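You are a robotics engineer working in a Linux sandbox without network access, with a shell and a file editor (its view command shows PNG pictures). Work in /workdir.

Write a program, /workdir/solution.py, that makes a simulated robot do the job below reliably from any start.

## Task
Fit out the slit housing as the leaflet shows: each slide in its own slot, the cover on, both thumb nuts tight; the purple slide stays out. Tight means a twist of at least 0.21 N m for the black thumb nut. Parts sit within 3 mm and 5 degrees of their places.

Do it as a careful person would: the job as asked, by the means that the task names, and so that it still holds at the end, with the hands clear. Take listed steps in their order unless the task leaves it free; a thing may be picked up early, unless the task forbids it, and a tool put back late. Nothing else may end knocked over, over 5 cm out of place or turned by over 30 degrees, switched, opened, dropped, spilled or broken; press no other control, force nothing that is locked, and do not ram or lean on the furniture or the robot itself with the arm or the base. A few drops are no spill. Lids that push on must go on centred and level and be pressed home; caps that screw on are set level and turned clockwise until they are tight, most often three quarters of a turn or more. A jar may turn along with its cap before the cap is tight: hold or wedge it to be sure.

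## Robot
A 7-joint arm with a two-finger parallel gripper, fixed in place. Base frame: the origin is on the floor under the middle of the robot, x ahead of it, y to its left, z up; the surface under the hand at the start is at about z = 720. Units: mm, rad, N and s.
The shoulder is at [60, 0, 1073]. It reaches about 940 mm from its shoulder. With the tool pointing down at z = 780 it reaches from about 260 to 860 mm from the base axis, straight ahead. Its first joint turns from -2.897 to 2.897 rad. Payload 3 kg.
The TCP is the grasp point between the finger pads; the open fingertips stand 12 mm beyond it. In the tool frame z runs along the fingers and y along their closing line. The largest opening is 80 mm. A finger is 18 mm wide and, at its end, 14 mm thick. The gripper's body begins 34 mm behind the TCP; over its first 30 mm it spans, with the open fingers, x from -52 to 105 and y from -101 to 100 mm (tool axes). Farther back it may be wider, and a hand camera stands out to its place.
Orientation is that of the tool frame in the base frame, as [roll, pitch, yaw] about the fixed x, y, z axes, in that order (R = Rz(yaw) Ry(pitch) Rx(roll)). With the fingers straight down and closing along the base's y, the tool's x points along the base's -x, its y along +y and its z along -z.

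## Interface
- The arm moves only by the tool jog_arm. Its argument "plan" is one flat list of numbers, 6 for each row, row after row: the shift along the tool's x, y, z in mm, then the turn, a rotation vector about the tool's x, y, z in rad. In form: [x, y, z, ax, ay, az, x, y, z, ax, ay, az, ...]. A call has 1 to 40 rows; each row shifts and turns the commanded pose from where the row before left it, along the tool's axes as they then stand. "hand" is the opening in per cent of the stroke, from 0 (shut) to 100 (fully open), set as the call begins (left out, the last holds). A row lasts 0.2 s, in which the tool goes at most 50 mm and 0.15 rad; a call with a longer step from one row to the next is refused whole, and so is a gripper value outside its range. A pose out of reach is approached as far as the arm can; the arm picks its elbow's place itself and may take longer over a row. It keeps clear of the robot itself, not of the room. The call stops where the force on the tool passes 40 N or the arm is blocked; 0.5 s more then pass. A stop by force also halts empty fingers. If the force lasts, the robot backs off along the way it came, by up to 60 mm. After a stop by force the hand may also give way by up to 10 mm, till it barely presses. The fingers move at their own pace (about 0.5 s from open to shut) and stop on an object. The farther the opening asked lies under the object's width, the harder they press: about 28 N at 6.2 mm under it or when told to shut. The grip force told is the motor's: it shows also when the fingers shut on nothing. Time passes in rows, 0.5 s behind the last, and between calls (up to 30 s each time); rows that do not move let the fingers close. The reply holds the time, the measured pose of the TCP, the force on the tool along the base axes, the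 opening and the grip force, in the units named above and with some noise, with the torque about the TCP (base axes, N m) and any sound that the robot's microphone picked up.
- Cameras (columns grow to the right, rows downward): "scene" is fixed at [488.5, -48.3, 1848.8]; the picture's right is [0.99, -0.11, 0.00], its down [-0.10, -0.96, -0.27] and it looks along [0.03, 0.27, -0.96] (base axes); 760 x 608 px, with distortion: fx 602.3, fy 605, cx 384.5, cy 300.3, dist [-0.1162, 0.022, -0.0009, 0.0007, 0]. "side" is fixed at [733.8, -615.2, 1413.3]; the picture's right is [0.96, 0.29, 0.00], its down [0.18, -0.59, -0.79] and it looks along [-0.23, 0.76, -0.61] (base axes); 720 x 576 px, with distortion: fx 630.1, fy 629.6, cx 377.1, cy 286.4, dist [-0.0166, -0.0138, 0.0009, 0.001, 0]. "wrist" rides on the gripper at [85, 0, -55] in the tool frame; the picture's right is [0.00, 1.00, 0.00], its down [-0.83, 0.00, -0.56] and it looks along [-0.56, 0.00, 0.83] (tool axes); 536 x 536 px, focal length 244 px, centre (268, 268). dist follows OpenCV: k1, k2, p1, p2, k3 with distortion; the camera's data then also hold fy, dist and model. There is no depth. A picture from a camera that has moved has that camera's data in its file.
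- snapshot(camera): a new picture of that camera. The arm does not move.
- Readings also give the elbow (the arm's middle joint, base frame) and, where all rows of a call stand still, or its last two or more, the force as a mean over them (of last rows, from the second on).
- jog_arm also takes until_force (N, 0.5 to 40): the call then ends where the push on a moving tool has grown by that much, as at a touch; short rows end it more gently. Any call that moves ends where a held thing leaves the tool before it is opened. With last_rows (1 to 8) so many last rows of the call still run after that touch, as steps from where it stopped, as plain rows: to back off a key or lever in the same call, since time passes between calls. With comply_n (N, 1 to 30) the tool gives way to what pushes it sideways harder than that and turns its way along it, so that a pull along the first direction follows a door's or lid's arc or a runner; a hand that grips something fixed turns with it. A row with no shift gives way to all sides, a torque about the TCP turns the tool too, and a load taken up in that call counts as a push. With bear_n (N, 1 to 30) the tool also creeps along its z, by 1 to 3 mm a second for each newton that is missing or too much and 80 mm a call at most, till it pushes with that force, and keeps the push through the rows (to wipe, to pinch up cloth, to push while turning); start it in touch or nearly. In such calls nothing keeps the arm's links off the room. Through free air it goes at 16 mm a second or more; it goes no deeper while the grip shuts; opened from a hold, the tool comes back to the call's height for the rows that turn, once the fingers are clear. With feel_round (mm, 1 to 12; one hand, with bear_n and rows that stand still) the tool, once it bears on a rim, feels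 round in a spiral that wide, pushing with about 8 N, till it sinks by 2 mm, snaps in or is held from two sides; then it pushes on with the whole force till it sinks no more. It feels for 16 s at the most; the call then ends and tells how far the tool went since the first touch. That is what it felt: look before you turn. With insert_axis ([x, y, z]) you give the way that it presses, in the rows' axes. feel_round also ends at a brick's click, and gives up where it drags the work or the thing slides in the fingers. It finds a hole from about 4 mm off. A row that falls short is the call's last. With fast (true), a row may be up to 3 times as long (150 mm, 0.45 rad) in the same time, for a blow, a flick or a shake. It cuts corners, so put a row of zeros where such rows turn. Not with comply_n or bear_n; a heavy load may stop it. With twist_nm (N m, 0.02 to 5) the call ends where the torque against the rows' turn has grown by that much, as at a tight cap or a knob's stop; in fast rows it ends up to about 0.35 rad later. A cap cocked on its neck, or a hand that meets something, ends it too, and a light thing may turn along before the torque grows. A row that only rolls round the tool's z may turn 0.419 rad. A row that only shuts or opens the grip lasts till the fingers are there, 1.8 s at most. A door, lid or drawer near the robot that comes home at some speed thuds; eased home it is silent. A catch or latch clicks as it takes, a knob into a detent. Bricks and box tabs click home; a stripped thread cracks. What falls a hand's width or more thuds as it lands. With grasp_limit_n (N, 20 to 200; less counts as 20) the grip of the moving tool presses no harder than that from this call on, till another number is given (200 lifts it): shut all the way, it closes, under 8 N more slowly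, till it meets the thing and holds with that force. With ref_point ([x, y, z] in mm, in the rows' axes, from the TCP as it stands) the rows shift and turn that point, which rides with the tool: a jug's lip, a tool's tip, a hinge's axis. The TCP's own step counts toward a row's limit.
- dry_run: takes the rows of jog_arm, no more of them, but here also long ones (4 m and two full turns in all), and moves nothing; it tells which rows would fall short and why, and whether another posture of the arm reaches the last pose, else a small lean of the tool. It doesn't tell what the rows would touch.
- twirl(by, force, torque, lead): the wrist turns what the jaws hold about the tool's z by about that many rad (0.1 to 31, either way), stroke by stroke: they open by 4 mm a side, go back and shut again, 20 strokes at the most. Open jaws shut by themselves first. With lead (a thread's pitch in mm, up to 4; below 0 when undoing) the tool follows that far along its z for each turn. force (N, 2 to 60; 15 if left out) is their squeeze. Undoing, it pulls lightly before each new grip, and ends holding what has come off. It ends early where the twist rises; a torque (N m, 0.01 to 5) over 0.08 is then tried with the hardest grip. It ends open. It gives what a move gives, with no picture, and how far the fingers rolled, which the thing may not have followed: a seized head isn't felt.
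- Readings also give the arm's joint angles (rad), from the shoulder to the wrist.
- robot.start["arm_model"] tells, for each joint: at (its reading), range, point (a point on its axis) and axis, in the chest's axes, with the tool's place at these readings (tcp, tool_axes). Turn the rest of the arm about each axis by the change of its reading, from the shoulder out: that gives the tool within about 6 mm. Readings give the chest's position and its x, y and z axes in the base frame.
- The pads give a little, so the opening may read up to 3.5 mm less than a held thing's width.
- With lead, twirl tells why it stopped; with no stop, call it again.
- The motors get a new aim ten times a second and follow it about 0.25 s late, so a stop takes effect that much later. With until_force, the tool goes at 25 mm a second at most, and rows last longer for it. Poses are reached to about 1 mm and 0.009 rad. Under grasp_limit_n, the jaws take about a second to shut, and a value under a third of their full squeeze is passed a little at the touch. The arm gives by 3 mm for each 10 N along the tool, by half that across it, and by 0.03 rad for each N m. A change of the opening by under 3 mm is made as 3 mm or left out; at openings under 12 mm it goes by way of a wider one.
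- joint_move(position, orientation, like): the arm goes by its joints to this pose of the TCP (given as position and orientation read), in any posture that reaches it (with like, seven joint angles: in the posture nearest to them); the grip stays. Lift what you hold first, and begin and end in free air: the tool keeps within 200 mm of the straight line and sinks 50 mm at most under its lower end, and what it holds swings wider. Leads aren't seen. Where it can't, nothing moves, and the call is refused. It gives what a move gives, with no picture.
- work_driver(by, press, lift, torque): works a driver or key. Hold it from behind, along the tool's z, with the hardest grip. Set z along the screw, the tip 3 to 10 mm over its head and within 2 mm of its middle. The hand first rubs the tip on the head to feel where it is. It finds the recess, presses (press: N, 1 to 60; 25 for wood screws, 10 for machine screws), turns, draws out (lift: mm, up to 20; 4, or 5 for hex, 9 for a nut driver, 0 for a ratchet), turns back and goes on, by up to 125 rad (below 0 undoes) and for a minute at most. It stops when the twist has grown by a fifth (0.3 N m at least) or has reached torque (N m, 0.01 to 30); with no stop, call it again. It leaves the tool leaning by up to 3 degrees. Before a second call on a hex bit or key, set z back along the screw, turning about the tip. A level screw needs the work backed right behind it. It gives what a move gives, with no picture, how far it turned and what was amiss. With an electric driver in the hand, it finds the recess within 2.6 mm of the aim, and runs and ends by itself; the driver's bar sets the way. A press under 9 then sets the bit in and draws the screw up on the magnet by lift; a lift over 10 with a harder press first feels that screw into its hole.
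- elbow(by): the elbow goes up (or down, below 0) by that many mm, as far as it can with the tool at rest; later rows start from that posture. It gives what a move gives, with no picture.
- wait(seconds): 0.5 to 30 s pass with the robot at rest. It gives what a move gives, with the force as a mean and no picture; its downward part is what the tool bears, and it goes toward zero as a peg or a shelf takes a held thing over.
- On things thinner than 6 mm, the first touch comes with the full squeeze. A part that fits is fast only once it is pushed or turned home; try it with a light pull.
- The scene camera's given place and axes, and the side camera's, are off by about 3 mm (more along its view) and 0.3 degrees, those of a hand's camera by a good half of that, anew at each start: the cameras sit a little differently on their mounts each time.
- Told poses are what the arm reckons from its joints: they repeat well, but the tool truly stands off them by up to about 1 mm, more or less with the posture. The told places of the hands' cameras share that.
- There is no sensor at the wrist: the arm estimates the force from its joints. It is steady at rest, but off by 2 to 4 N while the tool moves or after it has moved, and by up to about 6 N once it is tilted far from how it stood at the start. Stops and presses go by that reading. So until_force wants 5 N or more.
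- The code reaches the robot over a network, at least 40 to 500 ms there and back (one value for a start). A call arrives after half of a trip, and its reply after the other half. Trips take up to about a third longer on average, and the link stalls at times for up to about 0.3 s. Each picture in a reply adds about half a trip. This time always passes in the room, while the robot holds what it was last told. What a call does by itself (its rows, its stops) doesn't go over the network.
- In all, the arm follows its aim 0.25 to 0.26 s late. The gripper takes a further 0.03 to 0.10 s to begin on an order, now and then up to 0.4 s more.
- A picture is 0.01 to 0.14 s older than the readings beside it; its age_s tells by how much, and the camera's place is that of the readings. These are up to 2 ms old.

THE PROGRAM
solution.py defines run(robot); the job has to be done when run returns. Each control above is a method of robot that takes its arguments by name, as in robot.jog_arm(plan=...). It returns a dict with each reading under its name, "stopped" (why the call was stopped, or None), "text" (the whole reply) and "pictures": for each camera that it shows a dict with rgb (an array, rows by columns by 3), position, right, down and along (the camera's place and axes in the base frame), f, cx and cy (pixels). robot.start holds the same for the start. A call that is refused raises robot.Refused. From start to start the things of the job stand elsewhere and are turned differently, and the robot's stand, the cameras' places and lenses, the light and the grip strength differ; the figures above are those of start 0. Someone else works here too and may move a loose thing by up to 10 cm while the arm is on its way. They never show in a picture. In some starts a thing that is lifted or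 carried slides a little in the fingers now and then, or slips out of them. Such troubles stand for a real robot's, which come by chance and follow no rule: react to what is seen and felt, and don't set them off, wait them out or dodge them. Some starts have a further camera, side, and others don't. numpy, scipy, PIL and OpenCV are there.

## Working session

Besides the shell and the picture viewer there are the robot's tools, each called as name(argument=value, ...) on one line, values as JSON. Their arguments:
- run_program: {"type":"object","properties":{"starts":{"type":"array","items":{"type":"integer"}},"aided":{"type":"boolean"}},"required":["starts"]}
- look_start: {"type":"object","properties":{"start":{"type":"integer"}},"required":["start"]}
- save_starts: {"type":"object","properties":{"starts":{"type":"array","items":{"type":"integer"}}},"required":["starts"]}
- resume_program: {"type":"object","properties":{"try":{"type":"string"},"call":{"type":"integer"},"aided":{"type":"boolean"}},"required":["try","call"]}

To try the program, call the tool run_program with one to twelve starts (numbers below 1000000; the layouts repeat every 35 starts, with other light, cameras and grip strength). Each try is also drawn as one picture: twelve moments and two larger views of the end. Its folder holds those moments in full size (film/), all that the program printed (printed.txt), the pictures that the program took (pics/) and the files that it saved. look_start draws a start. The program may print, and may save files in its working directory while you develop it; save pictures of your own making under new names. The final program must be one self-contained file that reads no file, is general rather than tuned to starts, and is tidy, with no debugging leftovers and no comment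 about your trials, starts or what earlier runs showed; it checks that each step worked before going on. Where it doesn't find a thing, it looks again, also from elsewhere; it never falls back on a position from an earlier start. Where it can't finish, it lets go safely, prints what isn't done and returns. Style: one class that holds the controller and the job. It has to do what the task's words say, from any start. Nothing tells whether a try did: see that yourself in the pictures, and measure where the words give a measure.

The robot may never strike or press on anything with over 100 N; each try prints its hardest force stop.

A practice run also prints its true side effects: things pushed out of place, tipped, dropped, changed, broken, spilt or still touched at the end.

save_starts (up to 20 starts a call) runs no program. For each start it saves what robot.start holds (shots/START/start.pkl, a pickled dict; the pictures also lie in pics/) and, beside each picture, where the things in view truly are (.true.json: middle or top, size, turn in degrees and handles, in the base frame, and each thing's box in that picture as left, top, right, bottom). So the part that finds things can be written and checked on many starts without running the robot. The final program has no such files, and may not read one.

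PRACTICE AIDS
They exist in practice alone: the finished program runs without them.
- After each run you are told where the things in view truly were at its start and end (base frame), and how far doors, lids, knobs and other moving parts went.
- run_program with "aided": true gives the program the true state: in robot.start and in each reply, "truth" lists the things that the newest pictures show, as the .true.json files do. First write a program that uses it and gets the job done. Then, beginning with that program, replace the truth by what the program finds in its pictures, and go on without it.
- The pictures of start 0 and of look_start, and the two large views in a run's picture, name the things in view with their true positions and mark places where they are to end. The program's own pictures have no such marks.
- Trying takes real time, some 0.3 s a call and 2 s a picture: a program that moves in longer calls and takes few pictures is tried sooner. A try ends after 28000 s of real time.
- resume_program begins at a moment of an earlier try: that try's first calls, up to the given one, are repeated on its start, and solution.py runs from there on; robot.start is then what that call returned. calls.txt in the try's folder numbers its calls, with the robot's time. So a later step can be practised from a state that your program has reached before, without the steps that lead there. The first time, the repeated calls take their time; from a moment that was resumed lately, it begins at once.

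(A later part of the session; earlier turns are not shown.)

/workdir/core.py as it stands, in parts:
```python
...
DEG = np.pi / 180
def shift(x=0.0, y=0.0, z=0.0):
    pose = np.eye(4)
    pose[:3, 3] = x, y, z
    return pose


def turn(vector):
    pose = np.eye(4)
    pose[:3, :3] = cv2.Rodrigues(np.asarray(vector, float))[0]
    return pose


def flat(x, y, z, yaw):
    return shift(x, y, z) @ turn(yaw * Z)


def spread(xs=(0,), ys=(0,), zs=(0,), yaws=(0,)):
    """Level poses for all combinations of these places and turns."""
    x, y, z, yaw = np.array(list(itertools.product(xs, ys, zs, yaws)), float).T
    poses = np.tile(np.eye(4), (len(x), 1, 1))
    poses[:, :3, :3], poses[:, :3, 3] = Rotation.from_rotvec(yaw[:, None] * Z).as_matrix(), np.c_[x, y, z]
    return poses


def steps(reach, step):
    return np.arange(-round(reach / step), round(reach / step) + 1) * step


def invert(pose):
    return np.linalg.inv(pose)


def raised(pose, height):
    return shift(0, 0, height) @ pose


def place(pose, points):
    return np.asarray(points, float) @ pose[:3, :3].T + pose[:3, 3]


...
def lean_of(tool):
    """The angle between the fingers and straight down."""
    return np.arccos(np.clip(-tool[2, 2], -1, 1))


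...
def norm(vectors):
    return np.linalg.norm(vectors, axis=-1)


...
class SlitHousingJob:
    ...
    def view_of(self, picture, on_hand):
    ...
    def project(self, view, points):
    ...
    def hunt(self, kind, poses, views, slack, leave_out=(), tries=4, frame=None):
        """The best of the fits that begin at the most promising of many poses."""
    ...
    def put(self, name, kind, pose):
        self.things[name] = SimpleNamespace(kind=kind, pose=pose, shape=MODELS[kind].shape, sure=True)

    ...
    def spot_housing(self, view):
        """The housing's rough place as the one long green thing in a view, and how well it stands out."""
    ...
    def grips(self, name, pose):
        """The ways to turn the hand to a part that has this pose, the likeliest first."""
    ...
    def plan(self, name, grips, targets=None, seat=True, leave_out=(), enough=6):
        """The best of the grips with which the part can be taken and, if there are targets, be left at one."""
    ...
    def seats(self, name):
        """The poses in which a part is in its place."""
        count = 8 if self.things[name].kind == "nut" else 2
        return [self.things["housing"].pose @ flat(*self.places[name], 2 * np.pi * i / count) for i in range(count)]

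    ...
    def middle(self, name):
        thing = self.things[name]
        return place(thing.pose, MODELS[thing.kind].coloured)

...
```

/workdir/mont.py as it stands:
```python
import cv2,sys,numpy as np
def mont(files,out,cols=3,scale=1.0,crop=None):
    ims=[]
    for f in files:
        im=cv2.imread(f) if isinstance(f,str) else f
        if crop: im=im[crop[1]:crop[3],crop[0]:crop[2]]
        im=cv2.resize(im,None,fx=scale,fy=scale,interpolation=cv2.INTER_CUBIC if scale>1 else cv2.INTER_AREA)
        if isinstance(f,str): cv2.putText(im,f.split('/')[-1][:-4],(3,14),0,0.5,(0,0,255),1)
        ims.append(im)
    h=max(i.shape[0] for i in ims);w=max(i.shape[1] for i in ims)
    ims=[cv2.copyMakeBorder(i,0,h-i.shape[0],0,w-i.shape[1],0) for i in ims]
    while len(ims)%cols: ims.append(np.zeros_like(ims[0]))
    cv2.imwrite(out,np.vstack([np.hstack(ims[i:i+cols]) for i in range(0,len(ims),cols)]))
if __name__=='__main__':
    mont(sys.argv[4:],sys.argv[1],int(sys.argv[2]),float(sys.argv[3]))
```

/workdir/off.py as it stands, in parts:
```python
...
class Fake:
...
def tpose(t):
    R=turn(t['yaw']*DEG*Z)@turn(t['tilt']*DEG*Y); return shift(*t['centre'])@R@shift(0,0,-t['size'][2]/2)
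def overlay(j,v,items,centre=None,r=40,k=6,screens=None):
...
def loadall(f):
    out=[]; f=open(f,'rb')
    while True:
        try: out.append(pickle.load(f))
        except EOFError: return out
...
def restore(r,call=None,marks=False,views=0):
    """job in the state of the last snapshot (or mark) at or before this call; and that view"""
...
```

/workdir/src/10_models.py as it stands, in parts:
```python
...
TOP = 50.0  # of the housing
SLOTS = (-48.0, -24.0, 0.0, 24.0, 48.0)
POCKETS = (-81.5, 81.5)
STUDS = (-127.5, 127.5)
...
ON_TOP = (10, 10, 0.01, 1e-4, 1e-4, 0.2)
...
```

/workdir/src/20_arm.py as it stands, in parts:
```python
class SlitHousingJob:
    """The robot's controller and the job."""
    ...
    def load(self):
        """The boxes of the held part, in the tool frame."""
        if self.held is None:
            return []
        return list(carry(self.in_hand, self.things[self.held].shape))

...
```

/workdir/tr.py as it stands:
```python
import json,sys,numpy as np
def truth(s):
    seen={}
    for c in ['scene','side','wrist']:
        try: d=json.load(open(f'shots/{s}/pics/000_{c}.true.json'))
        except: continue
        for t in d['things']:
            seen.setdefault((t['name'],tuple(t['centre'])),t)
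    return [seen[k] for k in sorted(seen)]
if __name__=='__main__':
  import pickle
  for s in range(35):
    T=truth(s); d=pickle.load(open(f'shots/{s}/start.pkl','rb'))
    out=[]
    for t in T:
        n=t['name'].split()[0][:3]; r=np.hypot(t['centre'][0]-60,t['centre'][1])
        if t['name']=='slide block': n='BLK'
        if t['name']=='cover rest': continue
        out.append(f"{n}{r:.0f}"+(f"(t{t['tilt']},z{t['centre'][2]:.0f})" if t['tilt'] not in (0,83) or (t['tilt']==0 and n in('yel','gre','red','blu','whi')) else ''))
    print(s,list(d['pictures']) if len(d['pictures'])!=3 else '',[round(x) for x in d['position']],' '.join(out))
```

run_program(starts=[4,5,8,10,11,12])

```text
start 4: the program ran to its end; ended at 631 s after 338 calls; force stops 0; side effects: none; picture: runs/019_start4/film.png
truly, at the start (base frame, mm): yellow attenuator slide middle [318.0, 607.0, 728.0], turned -135.0 degrees; green nickel filter slide middle [315.0, 802.0, 725.0], turned -59.0 degrees; red divergence slit slide middle [33.0, 722.0, 725.0], turned 109.0 degrees; blue beam mask slide middle [222.0, 780.0, 725.0], turned 124.0 degrees; white scatter slit slide middle [219.0, 528.0, 728.0], turned 10.0 degrees; brass foil cassette middle [159.0, 566.0, 749.0], turned 173.0 degrees; brass foil cassette middle [274.0, 680.0, 749.0], turned 11.0 degrees; slotted cover middle [682.0, 303.0, 737.0], turned 41.0 degrees; black thumb nut middle [502.0, 423.0, 733.0], turned 57.0 degrees; black thumb nut middle [405.0, 343.0, 733.0], turned 3.0 degrees; leaflet middle [529.0, 586.0, 853.0], turned -45.0 degrees; cover rest middle [682.0, 303.0, 727.0], turned -49.0 degrees
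truly, at the end (base frame, mm): yellow attenuator slide middle [338.0, 505.0, 766.0], turned 135.0 degrees; green nickel filter slide middle [315.0, 802.0, 725.0], turned -59.0 degrees; red divergence slit slide middle [33.0, 722.0, 725.0], turned 109.0 degrees; blue beam mask slide middle [222.0, 780.0, 725.0], turned 124.0 degrees; white scatter slit slide middle [219.0, 528.0, 728.0], turned 10.0 degrees; brass foil cassette middle [314.0, 528.0, 766.0], turned -45.0 degrees; brass foil cassette middle [428.0, 413.0, 766.0], turned 135.0 degrees; slotted cover middle [682.0, 303.0, 737.0], turned 41.0 degrees; black thumb nut middle [502.0, 423.0, 733.0], turned 57.0 degrees; black thumb nut middle [405.0, 343.0, 733.0], turned 3.0 degrees; leaflet middle [529.0, 586.0, 853.0], turned -45.0 degrees; purple pinhole slide middle [126.0, 715.0, 759.0], turned -44.0 degrees; slide block middle [138.0, 704.0, 736.0], turned -44.0 degrees
Setback: there is no room to take the green.
Setback: there is no room to take the green.
Setback: there is no room to take the green.
Setback: there is no room to take the green.
Setback: there is no room to take the green.
Setback: there is no room to take the green.
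Setback: there is no room to take the green.
Setback: there is no room to take the green.
Setback: there is no room to take the green.
Setback: there is no room to take the green.
Not done: green, red, blue, white, cover, first nut, second nut.

start 5: the program ran to its end; ended at 1491 s after 602 calls; force stops 1, the hardest at 40 N; side effects: none; picture: runs/019_start5/film.png
truly, at the start (base frame, mm): yellow attenuator slide middle [796.0, 186.0, 725.0], turned 53.0 degrees; green nickel filter slide middle [753.0, 314.0, 725.0], turned -80.0 degrees; red divergence slit slide middle [552.0, 278.0, 725.0], turned -34.0 degrees; blue beam mask slide middle [743.0, 99.0, 725.0], turned 26.0 degrees; white scatter slit slide middle [566.0, 42.0, 725.0], turned -101.0 degrees; brass foil cassette middle [569.0, 331.0, 749.0], turned 9.0 degrees; brass foil cassette middle [890.0, 214.0, 749.0], turned -20.0 degrees; slotted cover middle [721.0, -470.0, 737.0], turned 12.0 degrees; black thumb nut middle [569.0, -180.0, 733.0], turned 29.0 degrees; black thumb nut middle [543.0, -128.0, 733.0], turned -174.0 degrees
truly, at the end (base frame, mm): yellow attenuator slide middle [645.0, -82.0, 766.0], turned 90.0 degrees; green nickel filter slide middle [645.0, -106.0, 766.0], turned 90.0 degrees; red divergence slit slide middle [645.0, -130.0, 766.0], turned 90.0 degrees; blue beam mask slide middle [645.0, -155.0, 766.0], turned 90.0 degrees; white scatter slit slide middle [644.0, -179.0, 766.0], turned 90.0 degrees; brass foil cassette middle [645.0, -211.0, 766.0], turned -90.0 degrees; brass foil cassette middle [645.0, -49.0, 766.0], turned 90.0 degrees; slotted cover middle [646.0, -131.0, 773.0], turned 90.0 degrees; black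 thumb nut middle [645.0, -258.0, 789.0], turned -35.0 degrees; black thumb nut middle [645.0, -2.0, 789.0], turned -97.0 degrees; leaflet middle [795.0, -167.0, 853.0], turned -89.0 degrees; purple pinhole slide middle [645.0, 191.0, 759.0], turned -90.0 degrees; slide block middle [645.0, 175.0, 736.0], turned -90.0 degrees; cover rest middle [721.0, -470.0, 727.0], turned -78.0 degrees
Setback: the fingers missed the second nut.
The slit housing is fitted out.

start 8: the program ran to its end; ended at 708 s after 347 calls; force stops 0; side effects: none; picture: runs/019_start8/film.png
truly, at the start (base frame, mm): yellow attenuator slide middle [182.0, 533.0, 728.0], turned 94.0 degrees; green nickel filter slide middle [193.0, 475.0, 725.0], turned 5.0 degrees; red divergence slit slide middle [308.0, 663.0, 729.0], turned -143.0 degrees; blue beam mask slide middle [-37.0, 776.0, 725.0], turned 43.0 degrees; white scatter slit slide middle [293.0, 534.0, 727.0], turned 90.0 degrees; brass foil cassette middle [-71.0, 692.0, 749.0], turned -160.0 degrees; brass foil cassette middle [17.0, 692.0, 749.0], turned -93.0 degrees; slotted cover middle [594.0, 644.0, 737.0], turned 104.0 degrees; black thumb nut middle [406.0, 517.0, 733.0], turned -62.0 degrees; black thumb nut middle [439.0, 629.0, 733.0], turned -160.0 degrees; cover rest middle [594.0, 644.0, 727.0], turned 14.0 degrees; leaflet middle [260.0, 789.0, 853.0], turned 0.0 degrees
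truly, at the end (base frame, mm): yellow attenuator slide middle [182.0, 595.0, 766.0], turned 180.0 degrees; green nickel filter slide middle [206.0, 595.0, 766.0], turned 180.0 degrees; red divergence slit slide middle [308.0, 663.0, 729.0], turned -143.0 degrees; blue beam mask slide middle [-37.0, 776.0, 725.0], turned 43.0 degrees; white scatter slit slide middle [293.0, 534.0, 727.0], turned 90.0 degrees; brass foil cassette middle [149.0, 595.0, 766.0], turned -180.0 degrees; brass foil cassette middle [312.0, 594.0, 766.0], turned -180.0 degrees; slotted cover middle [594.0, 644.0, 737.0], turned 104.0 degrees; black thumb nut middle [406.0, 517.0, 733.0], turned -62.0 degrees; black thumb nut middle [439.0, 629.0, 733.0], turned -160.0 degrees; leaflet middle [260.0, 789.0, 853.0], turned 0.0 degrees; purple pinhole slide middle [-91.0, 595.0, 759.0], turned 0.0 degrees; slide block middle [-75.0, 595.0, 736.0], turned 0.0 degrees
Setback: there is no room to take the red.
Setback: there is no room to take the red.
Setback: there is no room to take the red.
Setback: there is no room to take the red.
Setback: there is no room to take the red.
Setback: there is no room to take the red.
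Setback: there is no room to take the red.
Setback: there is no room to take the red.
Setback: there is no room to take the red.
Setback: there is no room to take the red.
Not done: red, blue, white, cover, first nut, second nut.

start 10: the program ran to its end; ended at 521 s after 282 calls; force stops 0; side effects: none; picture: runs/019_start10/film.png
truly, at the start (base frame, mm): yellow attenuator slide middle [337.0, 669.0, 725.0], turned -59.0 degrees; green nickel filter slide middle [538.0, 624.0, 725.0], turned 2.0 degrees; red divergence slit slide middle [402.0, 586.0, 725.0], turned -139.0 degrees; blue beam mask slide middle [240.0, 637.0, 725.0], turned -88.0 degrees; white scatter slit slide middle [449.0, 453.0, 728.0], turned -16.0 degrees; brass foil cassette middle [188.0, 546.0, 749.0], turned 48.0 degrees; brass foil cassette middle [307.0, 383.0, 749.0], turned -7.0 degrees; slotted cover middle [846.0, 51.0, 737.0], turned 31.0 degrees; black thumb nut middle [410.0, 318.0, 733.0], turned -148.0 degrees; black thumb nut middle [469.0, 285.0, 733.0], turned -67.0 degrees; purple pinhole slide middle [321.0, 520.0, 759.0], turned -45.0 degrees
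truly, at the end (base frame, mm): yellow attenuator slide middle [514.0, 327.0, 766.0], turned 135.0 degrees; green nickel filter slide middle [538.0, 624.0, 725.0], turned 2.0 degrees; red divergence slit slide middle [402.0, 586.0, 725.0], turned -139.0 degrees; blue beam mask slide middle [240.0, 637.0, 725.0], turned -88.0 degrees; white scatter slit slide middle [449.0, 453.0, 728.0], turned -16.0 degrees; brass foil cassette middle [605.0, 236.0, 766.0], turned -45.0 degrees; brass foil cassette middle [490.0, 351.0, 766.0], turned -45.0 degrees; slotted cover middle [846.0, 51.0, 737.0], turned 31.0 degrees; black thumb nut middle [410.0, 318.0, 733.0], turned -148.0 degrees; black thumb nut middle [469.0, 285.0, 733.0], turned -67.0 degrees; leaflet middle [706.0, 409.0, 853.0], turned -45.0 degrees; purple pinhole slide middle [321.0, 520.0, 759.0], turned -45.0 degrees; slide block middle [332.0, 509.0, 736.0], turned -45.0 degrees
Setback: there is no room to take the green.
Setback: there is no room to take the green.
Setback: there is no room to take the green.
Setback: there is no room to take the green.
Setback: there is no room to take the green.
Setback: there is no room to take the green.
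Setback: there is no room to take the green.
Setback: there is no room to take the green.
Setback: there is no room to take the green.
Setback: there is no room to take the green.
Not done: green, red, blue, white, cover, first nut, second nut.

start 11: the program ran to its end; ended at 958 s after 548 calls; force stops 0; side effects: none; picture: runs/019_start11/film.png
truly, at the start (base frame, mm): yellow attenuator slide middle [6.0, 466.0, 725.0], turned 167.0 degrees; green nickel filter slide middle [253.0, 606.0, 728.0], turned -88.0 degrees; red divergence slit slide middle [392.0, 606.0, 727.0], turned -90.0 degrees; blue beam mask slide middle [239.0, 453.0, 725.0], turned 165.0 degrees; white scatter slit slide middle [372.0, 473.0, 725.0], turned 174.0 degrees; brass foil cassette middle [129.0, 737.0, 749.0], turned 6.0 degrees; brass foil cassette middle [136.0, 454.0, 749.0], turned -137.0 degrees; slotted cover middle [713.0, 564.0, 737.0], turned 98.0 degrees; black thumb nut middle [490.0, 485.0, 733.0], turned 70.0 degrees; black thumb nut middle [609.0, 490.0, 733.0], turned 12.0 degrees; purple pinhole slide middle [59.0, 545.0, 759.0], turned 0.0 degrees; slide block middle [75.0, 545.0, 736.0], turned 0.0 degrees; leaflet middle [410.0, 739.0, 853.0], turned 0.0 degrees
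truly, at the end (base frame, mm): yellow attenuator slide middle [332.0, 546.0, 766.0], turned 0.0 degrees; green nickel filter slide middle [356.0, 545.0, 766.0], turned 0.0 degrees; red divergence slit slide middle [380.0, 545.0, 766.0], turned -180.0 degrees; blue beam mask slide middle [404.0, 544.0, 766.0], turned -180.0 degrees; white scatter slit slide middle [428.0, 545.0, 766.0], turned 180.0 degrees; brass foil cassette middle [461.0, 545.0, 766.0], turned 0.0 degrees; brass foil cassette middle [298.0, 546.0, 766.0], turned -180.0 degrees; slotted cover middle [607.0, 497.0, 741.0], turned 104.0 degrees; black thumb nut middle [490.0, 485.0, 733.0], turned 70.0 degrees; black thumb nut middle [630.0, 465.0, 733.0], turned 12.0 degrees; leaflet middle [408.0, 742.0, 853.0], turned 1.0 degrees; purple pinhole slide middle [59.0, 545.0, 759.0], turned 0.0 degrees; slide block middle [75.0, 545.0, 736.0], turned 0.0 degrees; cover rest middle [713.0, 564.0, 727.0], turned 8.0 degrees
Setback: the cover slipped out of the fingers.
Setback: there is no room to take the cover.
Setback: there is no room to take the cover.
Setback: there is no room to take the cover.
Setback: the cover is not where it was.
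Setback: there is no room to take the cover.
Setback: there is no room to take the cover.
Setback: there is no room to take the cover.
Setback: there is no room to take the cover.
Setback: there is no room to take the cover.
Not done: cover, first nut, second nut.

start 12: the program ran to its end; ended at 1564 s after 629 calls; force stops 1, the hardest at 40 N; side effects: none; picture: runs/019_start12/film.png
truly, at the start (base frame, mm): yellow attenuator slide middle [420.0, -193.0, 728.0], turned -159.0 degrees; green nickel filter slide middle [718.0, 168.0, 725.0], turned -100.0 degrees; red divergence slit slide middle [621.0, 201.0, 725.0], turned -42.0 degrees; blue beam mask slide middle [550.0, 294.0, 725.0], turned 152.0 degrees; white scatter slit slide middle [624.0, 113.0, 725.0], turned -162.0 degrees; brass foil cassette middle [402.0, -143.0, 749.0], turned -12.0 degrees; brass foil cassette middle [397.0, 164.0, 749.0], turned 154.0 degrees; slotted cover middle [531.0, -555.0, 737.0], turned 0.0 degrees; black thumb nut middle [491.0, -374.0, 733.0], turned -117.0 degrees; black thumb nut middle [489.0, -479.0, 733.0], turned -96.0 degrees; purple pinhole slide middle [495.0, 141.0, 759.0], turned -90.0 degrees; slide block middle [495.0, 125.0, 736.0], turned -90.0 degrees; leaflet middle [677.0, -185.0, 853.0], turned -89.0 degrees
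truly, at the end (base frame, mm): yellow attenuator slide middle [495.0, -132.0, 766.0], turned 90.0 degrees; green nickel filter slide middle [495.0, -156.0, 766.0], turned 90.0 degrees; red divergence slit slide middle [496.0, -180.0, 766.0], turned 90.0 degrees; blue beam mask slide middle [495.0, -204.0, 766.0], turned 90.0 degrees; white scatter slit slide middle [496.0, -228.0, 766.0], turned 90.0 degrees; brass foil cassette middle [495.0, -261.0, 766.0], turned 90.0 degrees; brass foil cassette middle [496.0, -99.0, 766.0], turned 90.0 degrees; slotted cover middle [495.0, -180.0, 773.0], turned 90.0 degrees; black thumb nut middle [495.0, -52.0, 789.0], turned -49.0 degrees; black thumb nut middle [495.0, -308.0, 789.0], turned -168.0 degrees; leaflet middle [677.0, -185.0, 853.0], turned -89.0 degrees; purple pinhole slide middle [495.0, 141.0, 759.0], turned -90.0 degrees; slide block middle [495.0, 125.0, 736.0], turned -90.0 degrees
Setback: the yellow slipped out of the fingers.
Setback: the red has shifted too far in the fingers.
The slit housing is fitted out.
```

```bash
cd /workdir && python3 s.py 019; grep -h "force\b.*40\|passe" runs/019_start5/dev.txt runs/019_start12/dev.txt | head; for s in 5 12; do grep -n "stop" runs/019_start$s/dev.txt | grep -v "touch" | head; done; sed -n '/PICK fnut/,$p' runs/019_start5/dev.txt | grep -v "housing\|find\|looked" | cut -c1-150
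```

```text
019_start4 fcas:w12> scas:w16> yell:w24L2v yell:w16L28>e [165 there is no room to take green] [180 there is no room to take green] [196 there is no room to take green] [212 there is no room to take green] [228 there is no room to take green] [244 there is no room to take green] find:gree=0.00@260 [291 there is no room to take green] [303 there is no room to take green] [319 there is no room to take green] [335 there is no room to take green] END 3 cpu 216s clock 630s
019_start5 leaflet(37.6,53.6,-0.0)1 fcas:w16L30>f scas:w12> yell:w16L2v yell:w16L53>f gree:w16L38>f red:w16L2v red:w16L53>f blue:w24L9v blue:w16L38>f whit:w16L22v whit:w16L38>f cove:w54L5>f fnut:w27> SITS0.18/0.63,6.8@471 t20 t12[the force on the tool passed] t5s t6s snut:w27 [512 fingers missed second nut] snut:w27> SITS0.23/0.65,7.0@556 t19 t16 t6s t14 t11s t6s END 10 cpu 102s clock 1491s
019_start8 find:yell=0.44@33 fcas:w12> scas:w16> yell:w24L2v yell:w16L28 yell:w16L28>e gree:w16L2v gree:w16L48>f [237 there is no room to take red] [247 there is no room to take red] [259 there is no room to take red] [271 there is no room to take red] [283 there is no room to take red] [295 there is no room to take red] [307 there is no room to take red] [319 there is no room to take red] [331 there is no room to take red] [343 there is no room to take red] END 4 cpu 189s clock 708s
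019_start10 fcas:w12> scas:w12> yell:w16L28>e [136 there is no room to take green] [150 there is no room to take green] [166 there is no room to take green] [182 there is no room to take green] [198 there is no room to take green] [214 there is no room to take green] [230 there is no room to take green] [246 there is no room to take green] [262 there is no room to take green] [278 there is no room to take green] END 3 cpu 170s clock 520s
019_start11 fcas:w12> scas:w16L7 scas:w16L7> yell:w16L48>fxx gree:w24L6v gree:w16L48>fxx red:w24L6v red:w16L48>fx blue:w16L43>fx whit:w24L7v whit:w16L43>f cove:w54L35 cove:w54L35>f [434 cover slipped out of fingers] find:cover=0.22@448 [448 there is no room to take cover] find:cover=0.39@458 find:cover=0.29@458 find:cover=0.31@458 find:cover=0.31@458 find:cover=0.25@458 [458 there is no room to take cover] find:cover=0.23@470 find:cover=0.29@470 find:cover=0.34@470 find:cover=0.30@470 find:cover=0.28@470 [470 there is no room to take cover] find:cover=0.26@484 find:cover=0.26@484 find:cover=0.23@484 find:cover=0.36@484 find:cover=0.28@484 cove:w54 [488 cover is not where it was] find:cover=0.25@500 [500 there is no room to take cover] find:cover=0.40@511 [511 there is no room to take cover] find:cover=0.34@522 [522 there is no room to take cover] find:cover=0.37@533 [533 there is no room to take cover] find:cover=0.36@544 [544 there is no room to take cover] END 7 cpu 244s clock 957s
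019_start12 leaflet(6.5,84.7,-0.0)1 fcas:w12> scas:w12> yell:w16L52>f [118 SOUND ['heard: thud']] [118 yellow slipped out of fingers] yell:w16L2v yell:w16L43>f gree:w16L2v gree:w16L28>e red:w16L2v red:w16L48>fx [294 red has shifted too far in fingers]v red:w16L53>f blue:w16L48>f whit:w24L9v whit:w16L43>f cove:w54> fnut:w27> SITS0.33/0.65,6.7@521 t18 t16 t5s t8s snut:w27>f SITS0.28/0.57,6.5@580 t8[the force on the tool passed] t19 t15 t15 t10 t2s t9s END 10 cpu 88s clock 1564s
[486]   twirl 31.0 12.392 5 796.8 27.7 the force on the tool passed its limit at 40 N (the readings are from after the stop); the commanded pose is now the measured one
[590]   twirl 31.0 7.679 3 797.6 28.1 the force on the tool passed its limit at 40 N (the readings are from after the stop); the commanded pose is now the measured one
146:[486]   twirl 31.0 12.392 5 796.8 27.7 the force on the tool passed its limit at 40 N (the readings are from after the stop); the commanded pose is now the measured one
45:[118]   stop travel insert the held thing left the tool 849.3 0.07
190:[590]   twirl 31.0 7.679 3 797.6 28.1 the force on the tool passed its limit at 40 N (the readings are from after the stop); the commanded pose is now the measured one
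[441] PICK fnut (-2.0,-101.6,23.7) w27 o41 lean0 cost0.2
[445]  confirm fnut 0.66/0.66 moved 0.2 [-0.2  0.1 -0. ]
[454]   grip 0.49/0.55 (-0.3,0.0,-0.0|-0.0,-0.0,-0.0) 
[454] INSERT fnut lean0 cam-0.0 h0 cost0.0
[458]   grip 0.54/0.59 (0.0,-0.0,-0.1|0.0,0.0,0.0) 
[460]   stop feel insert r 10: touch 807.2 0.01
[460]   caught True (0.2,-0.2,8.4|-0.1,0.1,0.0)
[461]   grip 0.47/0.53 (0.1,0.0,0.1|-0.0,0.0,0.0) 
[461]   caught True (0.1,-0.2,8.2|-0.1,0.1,0.0)
[471]  SITS fnut 0.18/0.63 6.8
[481]   twirl 31.0 19.722 7 797.5 44.0 None
[486]   twirl 31.0 12.392 5 796.8 27.7 the force on the tool passed its limit at 40 N (the readings are from after the stop); the commanded pose is no
[489]   twirl 31.0 5.445 4 798.3 42.6 the twist at the wrist rose to the torque asked for
[494]   twirl 31.0 6.388 9 800.6 42.0 the twist at the wrist rose to the torque asked for
[496]   tight True
[503]  SITS fnut 0.64/0.64 -0.6
[503] PICK snut (49.4,-76.0,23.7) w27 o41 lean0 cost0.2
[507]  confirm snut 0.65/0.65 moved 0.1 [-0.1  0.1 -0. ]
[512] SETBACK the fingers missed the second nut
[523] PICK snut (122.4,-86.9,23.7) w27 o41 lean0 cost0.2
[528]  confirm snut 0.66/0.66 moved 0.3 [-0.3 -0.1 -0. ]
[537]   grip 0.54/0.57 (-0.1,-0.0,0.4|-0.0,-0.0,-0.0) 
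[537] INSERT snut lean0 cam+0.0 h0 cost0.0
[540]   grip 0.50/0.58 (0.0,0.0,-0.4|0.0,0.0,0.0) 
[546]   stop feel insert r 10: touch 807.6 0.02
[546]   caught True (0.8,0.7,8.0|0.1,-0.2,0.1)
[547]   grip 0.53/0.63 (-2.5,-0.0,0.7|0.0,4.7,0.0) 
[547]   caught True (1.3,0.6,7.4|0.1,4.4,0.1)
[556]  SITS snut 0.23/0.65 7.0
[565]   twirl 31.0 19.199 7 796.9 44.0 None
[570]   twirl 31.0 15.708 6 797.9 43.4 None
[575]   twirl 31.0 6.353 7 800.5 43.1 the twist at the wrist rose to the torque asked for
[578]   twirl 31.0 14.137 7 800.9 41.7 None
[583]   twirl 31.0 10.891 7 801.8 41.7 the twist at the wrist rose to the torque asked for
[588]   twirl 31.0 6.178 7 799.4 41.7 the twist at the wrist rose to the torque asked for
[590]   tight True
[599]  SITS snut 0.68/0.68 -0.7
[602] END 10 cpu 102s clock 1491s
```

```bash
cd /workdir && export OMP_NUM_THREADS=1 OPENBLAS_NUM_THREADS=1 && sed -n '/PICK cove/,$p' runs/019_start11/dev.txt | head -24 | cut -c1-160; sed -n 415,436p runs/019_start11/calls.txt | tr '\n' ';'; grep -n "find cover" runs/019_start11/dev.txt | head -2; python3 - <<'E'
from off import *
S=loadall('runs/019_start11/states.pkl'); cs=[s['call'] for s in S if 410<s['call']<460]; print(cs)
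ims=[]
for c in cs[:8]:
    j,v=restore('019_start11',c); it=[('cover',v.tool@j.in_hand if j.held else j.things['cover'].pose)] if 'cover' in j.things else []
    im=cv2.resize(overlay(j,v,it,None,k=1),(400,400)); cv2.putText(im,str(c),(3,14),0,.5,(0,255,255)); ims.append(im)
mont(ims,'v/a.png',4)
E
```

```text
[415] PICK cove (341.4,-40.0,27.7) w54 o68 lean35 cost2.9
[419]  confirm cove 0.52/0.70 moved 5.4 [ 0.9 -5.2 -0. ]
[419] PICK cove (342.5,-45.1,27.7) w54 o68 lean35 cost2.7
[422]  confirm cove 0.68/0.70 moved 0.4 [-0.1  0.4 -0. ]
[431]   grip 0.32/0.33 (-0.0,-0.0,-0.1|-0.0,-0.0,0.0) 
[431] INSERT cove lean35 cam-0.6 h0 cost0.1
[434]   stop travel insert the held thing left the tool 936.1 0.21
[434] SETBACK the cover slipped out of the fingers
[448]  find cover 0.22 (-16.1,-64.6,14.0) -180
[448]  find cover 0.70 (-15.6,-21.9,0.0) -0
[448]  looked round (98.8,-29.7,198.4)
[448] SETBACK there is no room to take the cover
[458]  find cover 0.39 (-18.4,72.6,14.0) -180
[458]  find cover 0.29 (228.6,-42.6,-0.0) 103
[458]  find cover 0.31 (-23.2,67.5,30.0) -180
[458]  find cover 0.31 (1.3,61.3,50.0) -180
[458]  find cover 0.25 (-18.9,-4.3,70.0) 0
[458]  looked round (-15.6,-21.9,3.0)
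[458] SETBACK there is no room to take the cover
[470]  find cover 0.23 (-9.4,57.4,14.0) -0
[470]  find cover 0.29 (239.2,-77.1,-0.0) 104
[470]  find cover 0.34 (6.8,58.2,30.0) 180
[470]  find cover 0.30 (0.9,57.3,50.0) 180
[470]  find cover 0.28 (-10.2,59.3,70.0) 1
415 646.0 s snapshot;416 654.9 s jog_arm;417 656.3 s joint_move;418 657.9 s joint_move;419 658.0 s snapshot;420 665.8 s joint_move;421 666.7 s joint_move;422 666.8 s snapshot;423 667.7 s jog_arm;424 670.7 s jog_arm;425 671.5 s jog_arm;426 672.3 s jog_arm;427 673.1 s jog_arm;428 675.4 s jog_arm;429 677.2 s jog_arm;430 680.8 s jog_arm;431 680.9 s snapshot;432 682.4 s joint_move;433 684.0 s joint_move;434 685.2 s joint_move;435 686.7 s joint_move;436 688.1 s joint_move;4:[31]  find cover 0.88 (333.0,19.4,14.0) 98
145:[448]  find cover 0.22 (-16.1,-64.6,14.0) -180
[412, 415, 419, 422, 431, 442, 445, 448, 452, 455, 458]
```

View /workdir/v/a.png

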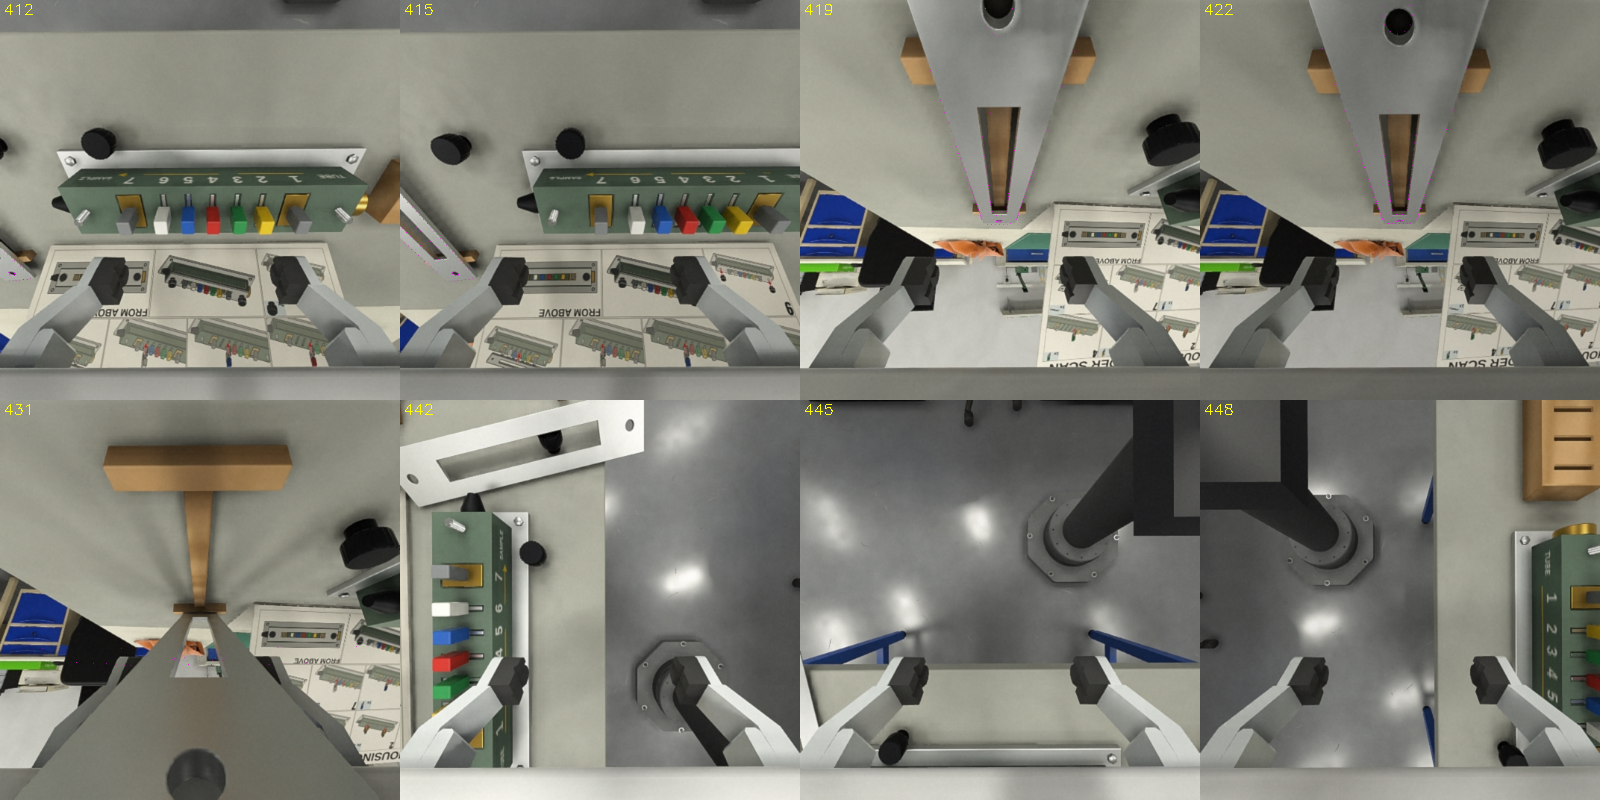

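```bash
cd /workdir && export OMP_NUM_THREADS=1 OPENBLAS_NUM_THREADS=1 && cat > t13.py <<'E'
from off import *
ims=[]
for run,c,name in (('019_start4',165,'green'),('019_start8',237,'red'),('019_start10',136,'green')):
    j,W=restore(run,c+14,marks=True,views=3)
    print(run,'robot at',place(invert(j.bench),[60,0,0]))
    for n in (name,'leaflet','block'):
        P=invert(j.bench)@j.things[n].pose; print('  ',n,P[:3,3],'z',P[:3,2],'x',P[:3,0],'mid',place(invert(j.bench),j.middle(n)) if n==name else '')
    v=min(W,key=lambda v:norm(j.project(v,np.array([j.middle(name)]))[0]-268))
    ims.append(overlay(j,v,[('slide',j.things[name].pose)],j.middle(name),125,2))
mont(ims,'v/a.png',3)
E
python3 t13.py
```

```text
019_start4 robot at [ 112.12 -552.26 -720.23]
   green [-302.39  202.99    1.5 ] z [ 0.96 -0.25  0.13] x [ 0.12 -0.03 -0.99] mid [-257.76  191.42    7.49]
   leaflet [30.07 96.88 -0.  ] z [ 0. -0.  1.] x [ 1. -0. -0.] mid 
   block [-330.56    0.38   -0.  ] z [-0.  0.  1.] x [-1.   -0.01 -0.  ] mid 
019_start8 robot at [-169.66 -594.89 -718.91]
   red [101.65  83.52   2.19] z [-0.82 -0.53  0.23] x [-0.19 -0.13 -0.97] mid [63.57 59.02 12.78]
   leaflet [30.26 97.11 -0.  ] z [ 0. -0.  1.] x [ 1. -0. -0.] mid 
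   block [-305.18   -0.39    0.  ] z [-0.  0.  1.] x [1. 0. 0.] mid 
019_start10 robot at [-138.23 -552.74 -720.67]
   green [-260.85  205.84    1.5 ] z [0.68 0.72 0.13] x [ 0.09  0.09 -0.99] mid [-229.38  239.55    7.49]
   leaflet [30.08 97.06 -0.  ] z [ 0. -0.  1.] x [ 1. -0. -0.] mid 
   block [-305.08    0.1     0.  ] z [-0.  0.  1.] x [ 1. -0.  0.] mid 
```

View /workdir/v/a.png

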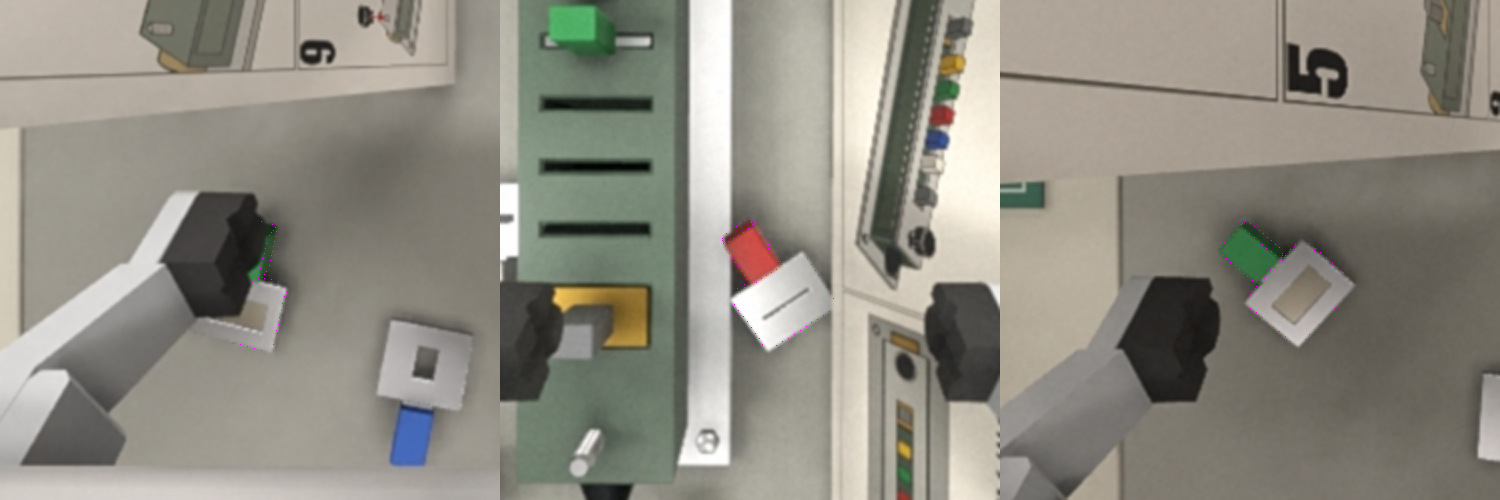

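```bash
cd /workdir && cat tr.py; cat t10.py | head -30; python3 -c "
import json
d=json.load(open('shots/23/pics/000_scene.true.json'))
for t in (d if isinstance(d,list) else d['things']): print({k:v for k,v in t.items() if k!='box'})
" | cut -c1-260
```

```text
import json,sys,numpy as np
def truth(s):
    seen={}
    for c in ['scene','side','wrist']:
        try: d=json.load(open(f'shots/{s}/pics/000_{c}.true.json'))
        except: continue
        for t in d['things']:
            seen.setdefault((t['name'],tuple(t['centre'])),t)
    return [seen[k] for k in sorted(seen)]
if __name__=='__main__':
  import pickle
  for s in range(35):
    T=truth(s); d=pickle.load(open(f'shots/{s}/start.pkl','rb'))
    out=[]
    for t in T:
        n=t['name'].split()[0][:3]; r=np.hypot(t['centre'][0]-60,t['centre'][1])
        if t['name']=='slide block': n='BLK'
        if t['name']=='cover rest': continue
        out.append(f"{n}{r:.0f}"+(f"(t{t['tilt']},z{t['centre'][2]:.0f})" if t['tilt'] not in (0,83) or (t['tilt']==0 and n in('yel','gre','red','blu','whi')) else ''))
    print(s,list(d['pictures']) if len(d['pictures'])!=3 else '',[round(x) for x in d['position']],' '.join(out))
from off import *
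import sys
for r in sys.argv[1:]:
    d=rundir(r); S=loadall(d+'/states.pkl'); cnt=0
    for s in S:
        st=s['state']; n=st['held']
        if not n or st['things'][n].kind not in('slide','cassette'): continue
        j,v=restore(r,s['call']); k=j.things[n].kind
        if s['tag'].startswith('pick'):
            T0=j.as_taken; cnt=0; c=place(invert(T0),[0,0,0]); c=place(T0,[0,0,np.clip(c[2],40,54)]); c[2]=min(c[2],6)
            eye=place(invert(T0),[85,0,-55])-[0,0,46]; print('\n',n[:8],'view%.0f'%(np.arccos(eye[2]/norm(eye))/DEG),end=': ')
        cnt+=1
        if cnt>3: continue
        F=v.tool@shift(*c); P0=v.tool@T0; o=[]
        for sl in ((.2,.15,.2,.002,.003,.002),(.25,.15,.25,.002,.05,.002),(2,.15,2,.002,.05,.002)):
            P,sc=j.fit(k,P0,[v],sl,frame=F,reaches=(4,3,2,2,1.5)); D=invert(P0)@P; o.append('%.0f:%+.1f'%(sc*100,D[0,3]))
        print(s['call'],' '.join(o),end=' | ')
{'name': 'yellow attenuator slide', 'centre': [328.0, 652.0, 725.0], 'size': [12.0, 40.0, 59.0], 'yaw': -159.0, 'tilt': 83, 'foot_top_z': [716.0, 735.0]}
{'name': 'green nickel filter slide', 'centre': [206.0, 603.0, 748.0], 'size': [12.0, 40.0, 59.0], 'yaw': -62.0, 'tilt': 17, 'foot_top_z': [719.0, 778.0]}
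{'name': 'red divergence slit slide', 'centre': [287.0, 361.0, 725.0], 'size': [12.0, 40.0, 59.0], 'yaw': 149.0, 'tilt': 83, 'foot_top_z': [716.0, 735.0]}
{'name': 'blue beam mask slide', 'centre': [423.0, 223.0, 725.0], 'size': [12.0, 40.0, 59.0], 'yaw': 55.0, 'tilt': 83, 'foot_top_z': [716.0, 735.0]}
{'name': 'white scatter slit slide', 'centre': [269.0, 407.0, 725.0], 'size': [12.0, 40.0, 59.0], 'yaw': 147.0, 'tilt': 83, 'foot_top_z': [716.0, 735.0]}
{'name': 'brass foil cassette', 'centre': [334.0, 545.0, 749.0], 'size': [22.0, 40.0, 59.0], 'yaw': -13.0, 'tilt': 0, 'foot_top_z': [720.0, 779.0]}
{'name': 'brass foil cassette', 'centre': [164.0, 485.0, 749.0], 'size': [22.0, 40.0, 59.0], 'yaw': 180.0, 'tilt': 0, 'foot_top_z': [720.0, 779.0]}
{'name': 'slotted cover', 'centre': [773.0, 150.0, 737.0], 'size': [290.0, 54.0, 6.0], 'yaw': 45.0, 'tilt': 0, 'foot_top_z': [734.0, 740.0]}
{'name': 'black thumb nut', 'centre': [554.0, 134.0, 733.0], 'size': [28.0, 28.0, 26.0], 'yaw': 168.0, 'tilt': 0, 'foot_top_z': [720.0, 746.0]}
{'name': 'black thumb nut', 'centre': [863.0, 111.0, 733.0], 'size': [28.0, 28.0, 26.0], 'yaw': 177.0, 'tilt': 0, 'foot_top_z': [720.0, 746.0]}
{'name': 'purple pinhole slide', 'centre': [250.0, 520.0, 759.0], 'size': [12.0, 40.0, 59.0], 'yaw': -45.0, 'tilt': 0, 'foot_top_z': [730.0, 789.0]}
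{'name': 'slide block', 'centre': [262.0, 509.0, 736.0], 'size': [200.0, 70.0, 32.0], 'yaw': -45.0, 'tilt': 0, 'foot_top_z': [720.0, 752.0]}
```

```bash
cd /workdir && export OMP_NUM_THREADS=1 OPENBLAS_NUM_THREADS=1 && cat >> off.py <<'E'
def world(n):
    """job whose things stand at the true places of layout n (the housing from the scene picture)"""
    import os
    j=SlitHousingJob(Fake(n)); T=truth(n); f=f'v/bench{n}.pkl'
    if not os.path.exists(f):
        v=j.view_of(j.robot.start['pictures']['scene'],False); j.bench=j.spot_housing(v)[0]
        H=j.hunt('housing',j.bench@spread(steps(15,3),steps(15,3),yaws=steps(3,1)*DEG),[v],ON_TOP,tries=6)[0]
        b=[t for t in T if t['name']=='slide block']
        if b:
            B=tpose(b[0]); B=B@turn(np.pi*Z*(B[:3,0]@H[:3,0]<0)); H=B@shift((invert(B)@H)[0,3],0,0); H[2,3]=720
        pickle.dump(H,open(f,'wb'))
    j.bench=H=pickle.load(open(f,'rb')); j.put('bench','bench',H); j.put('housing','housing',H)
    j.put('leaflet','leaflet',H@shift(30,97,0)); j.put('block','block',H@shift(-305,0,0))
    for t in T:
        w=t['name'].split(); P=tpose(t)
        if t['name']=='leaflet':
            L=flat(*t['centre'][:2],720,t['yaw']*DEG); j.put('leaflet','leaflet',L@shift(0,-97,0))
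        elif t['name']=='slide block': j.put('block','block',P)
        elif t['name']=='slotted cover': j.put('cover','cover',P); j.put('rest','rest',raised(P,-14))
        elif w[-1] in('nut','cassette'): j.put(('second ' if 'first '+w[-1] in j.things else 'first ')+w[-1],w[-1],P)
        elif w[-1]=='slide': j.put(w[0],'slide',P)
    j.places={"first cassette": (POCKETS[0], 0, 16), "second cassette": (POCKETS[1], 0, 16),
              **{name: (x, 0, 16) for name, x in zip(('yellow','green','red','blue','white'), SLOTS)}, "cover": (0, 0, TOP),
              "first nut": (STUDS[0], 0, TOP + 6), "second nut": (STUDS[1], 0, TOP + 6)}
    j.bare=lambda p:(lambda q:(q[...,0]>-500)&(q[...,0]<540)&(q[...,1]>-135)&(q[...,1]<255))(place(invert(H),p))
    return j
E
cat > t14.py <<'E'
from off import *
import sys,time
for n in map(int,sys.argv[1:]):
    j=world(n); o=[]; t0=time.time()
    miss=[p for p in j.places if p not in j.things]
    for name in j.places:
        if name not in j.things: continue
        g,c=j.plan(name,j.grips(name,j.things[name].pose),enough=1)
        if g is None or c>2.2:
            o.append(f"{name}{'NOPICK' if g is None else '%.1f L%.0f'%(c,lean_of(g.at@g.tool)/DEG)}@{place(invert(j.bench),j.middle(name)).round(0).astype(int).tolist()}r{norm(j.middle(name)[:2]-[60,0]):.0f}")
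        j.things[name].pose=j.seats(name)[0]
    print(n,'missing',miss if miss else '',*o,'%.0fs'%(time.time()-t0),flush=True)
E
(python3 t14.py $(seq 0 17) > v/o1.txt 2>&1 &) ; python3 t14.py $(seq 18 34) > v/o2.txt 2>&1; sleep 5; cat v/o1.txt v/o2.txt | sed 's/missing  //'
```

```text
0 1s
1 blue2.2 L7@[-146, -69, 7]r385 2s
2 blue3.3 L9@[-296, 172, 7]r720 2s
3 1s
4 greenNOPICK@[-256, 194, 7]r831 6s
5 white2.4 L12@[-155, -78, 7]r503 5s
6 red2.6 L20@[-168, 40, 7]r593 second nut2.8 L30@[465, 16, 15]r870 15s
7 cover2.2 L25@[363, -30, 17]r808 2s
8 redNOPICK@[61, 54, 13]r694 cover2.3 L25@[360, 45, 17]r837 6s
9 2s
10 greenNOPICK@[-225, 242, 7]r797 5s
11 cover3.2 L30@[331, 19, 17]r863 9s
12 2s
13 2s
14 1s
15 2s
16 redNOPICK@[8, -71, 7]r524 blueNOPICK@[-263, 89, 7]r645 7s
17 redNOPICK@[-51, -67, 7]r438 4s
18 3s
19 1s
20 second cassetteNOPICK@[-242, 248, 16]r857 cover2.4 L25@[350, 124, 17]r875 8s
21 second cassetteNOPICK@[-245, 243, 16]r810 white2.2 L3@[-212, 60, 7]r625 7s
22 yellow2.2 L1@[-122, -46, 7]r441 1s
23 2s
24 red2.6 L7@[-255, 157, 7]r762 cover3.0 L25@[334, 84, 17]r863 3s
25 1s
26 red3.6 L52@[19, -95, 7]r484 2s
27 blueNOPICK@[-88, 54, 8]r655 6s
28 yellowNOPICK@[-230, 233, 7]r812 7s
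29 2s
30 whiteNOPICK@[-294, 248, 7]r860 6s
31 2s
32 1s
33 second cassetteNOPICK@[-214, 243, 16]r856 yellow2.5 L32@[-73, -79, 7]r524 whiteNOPICK@[-439, 178, 7]r859 8s
34 10s
```

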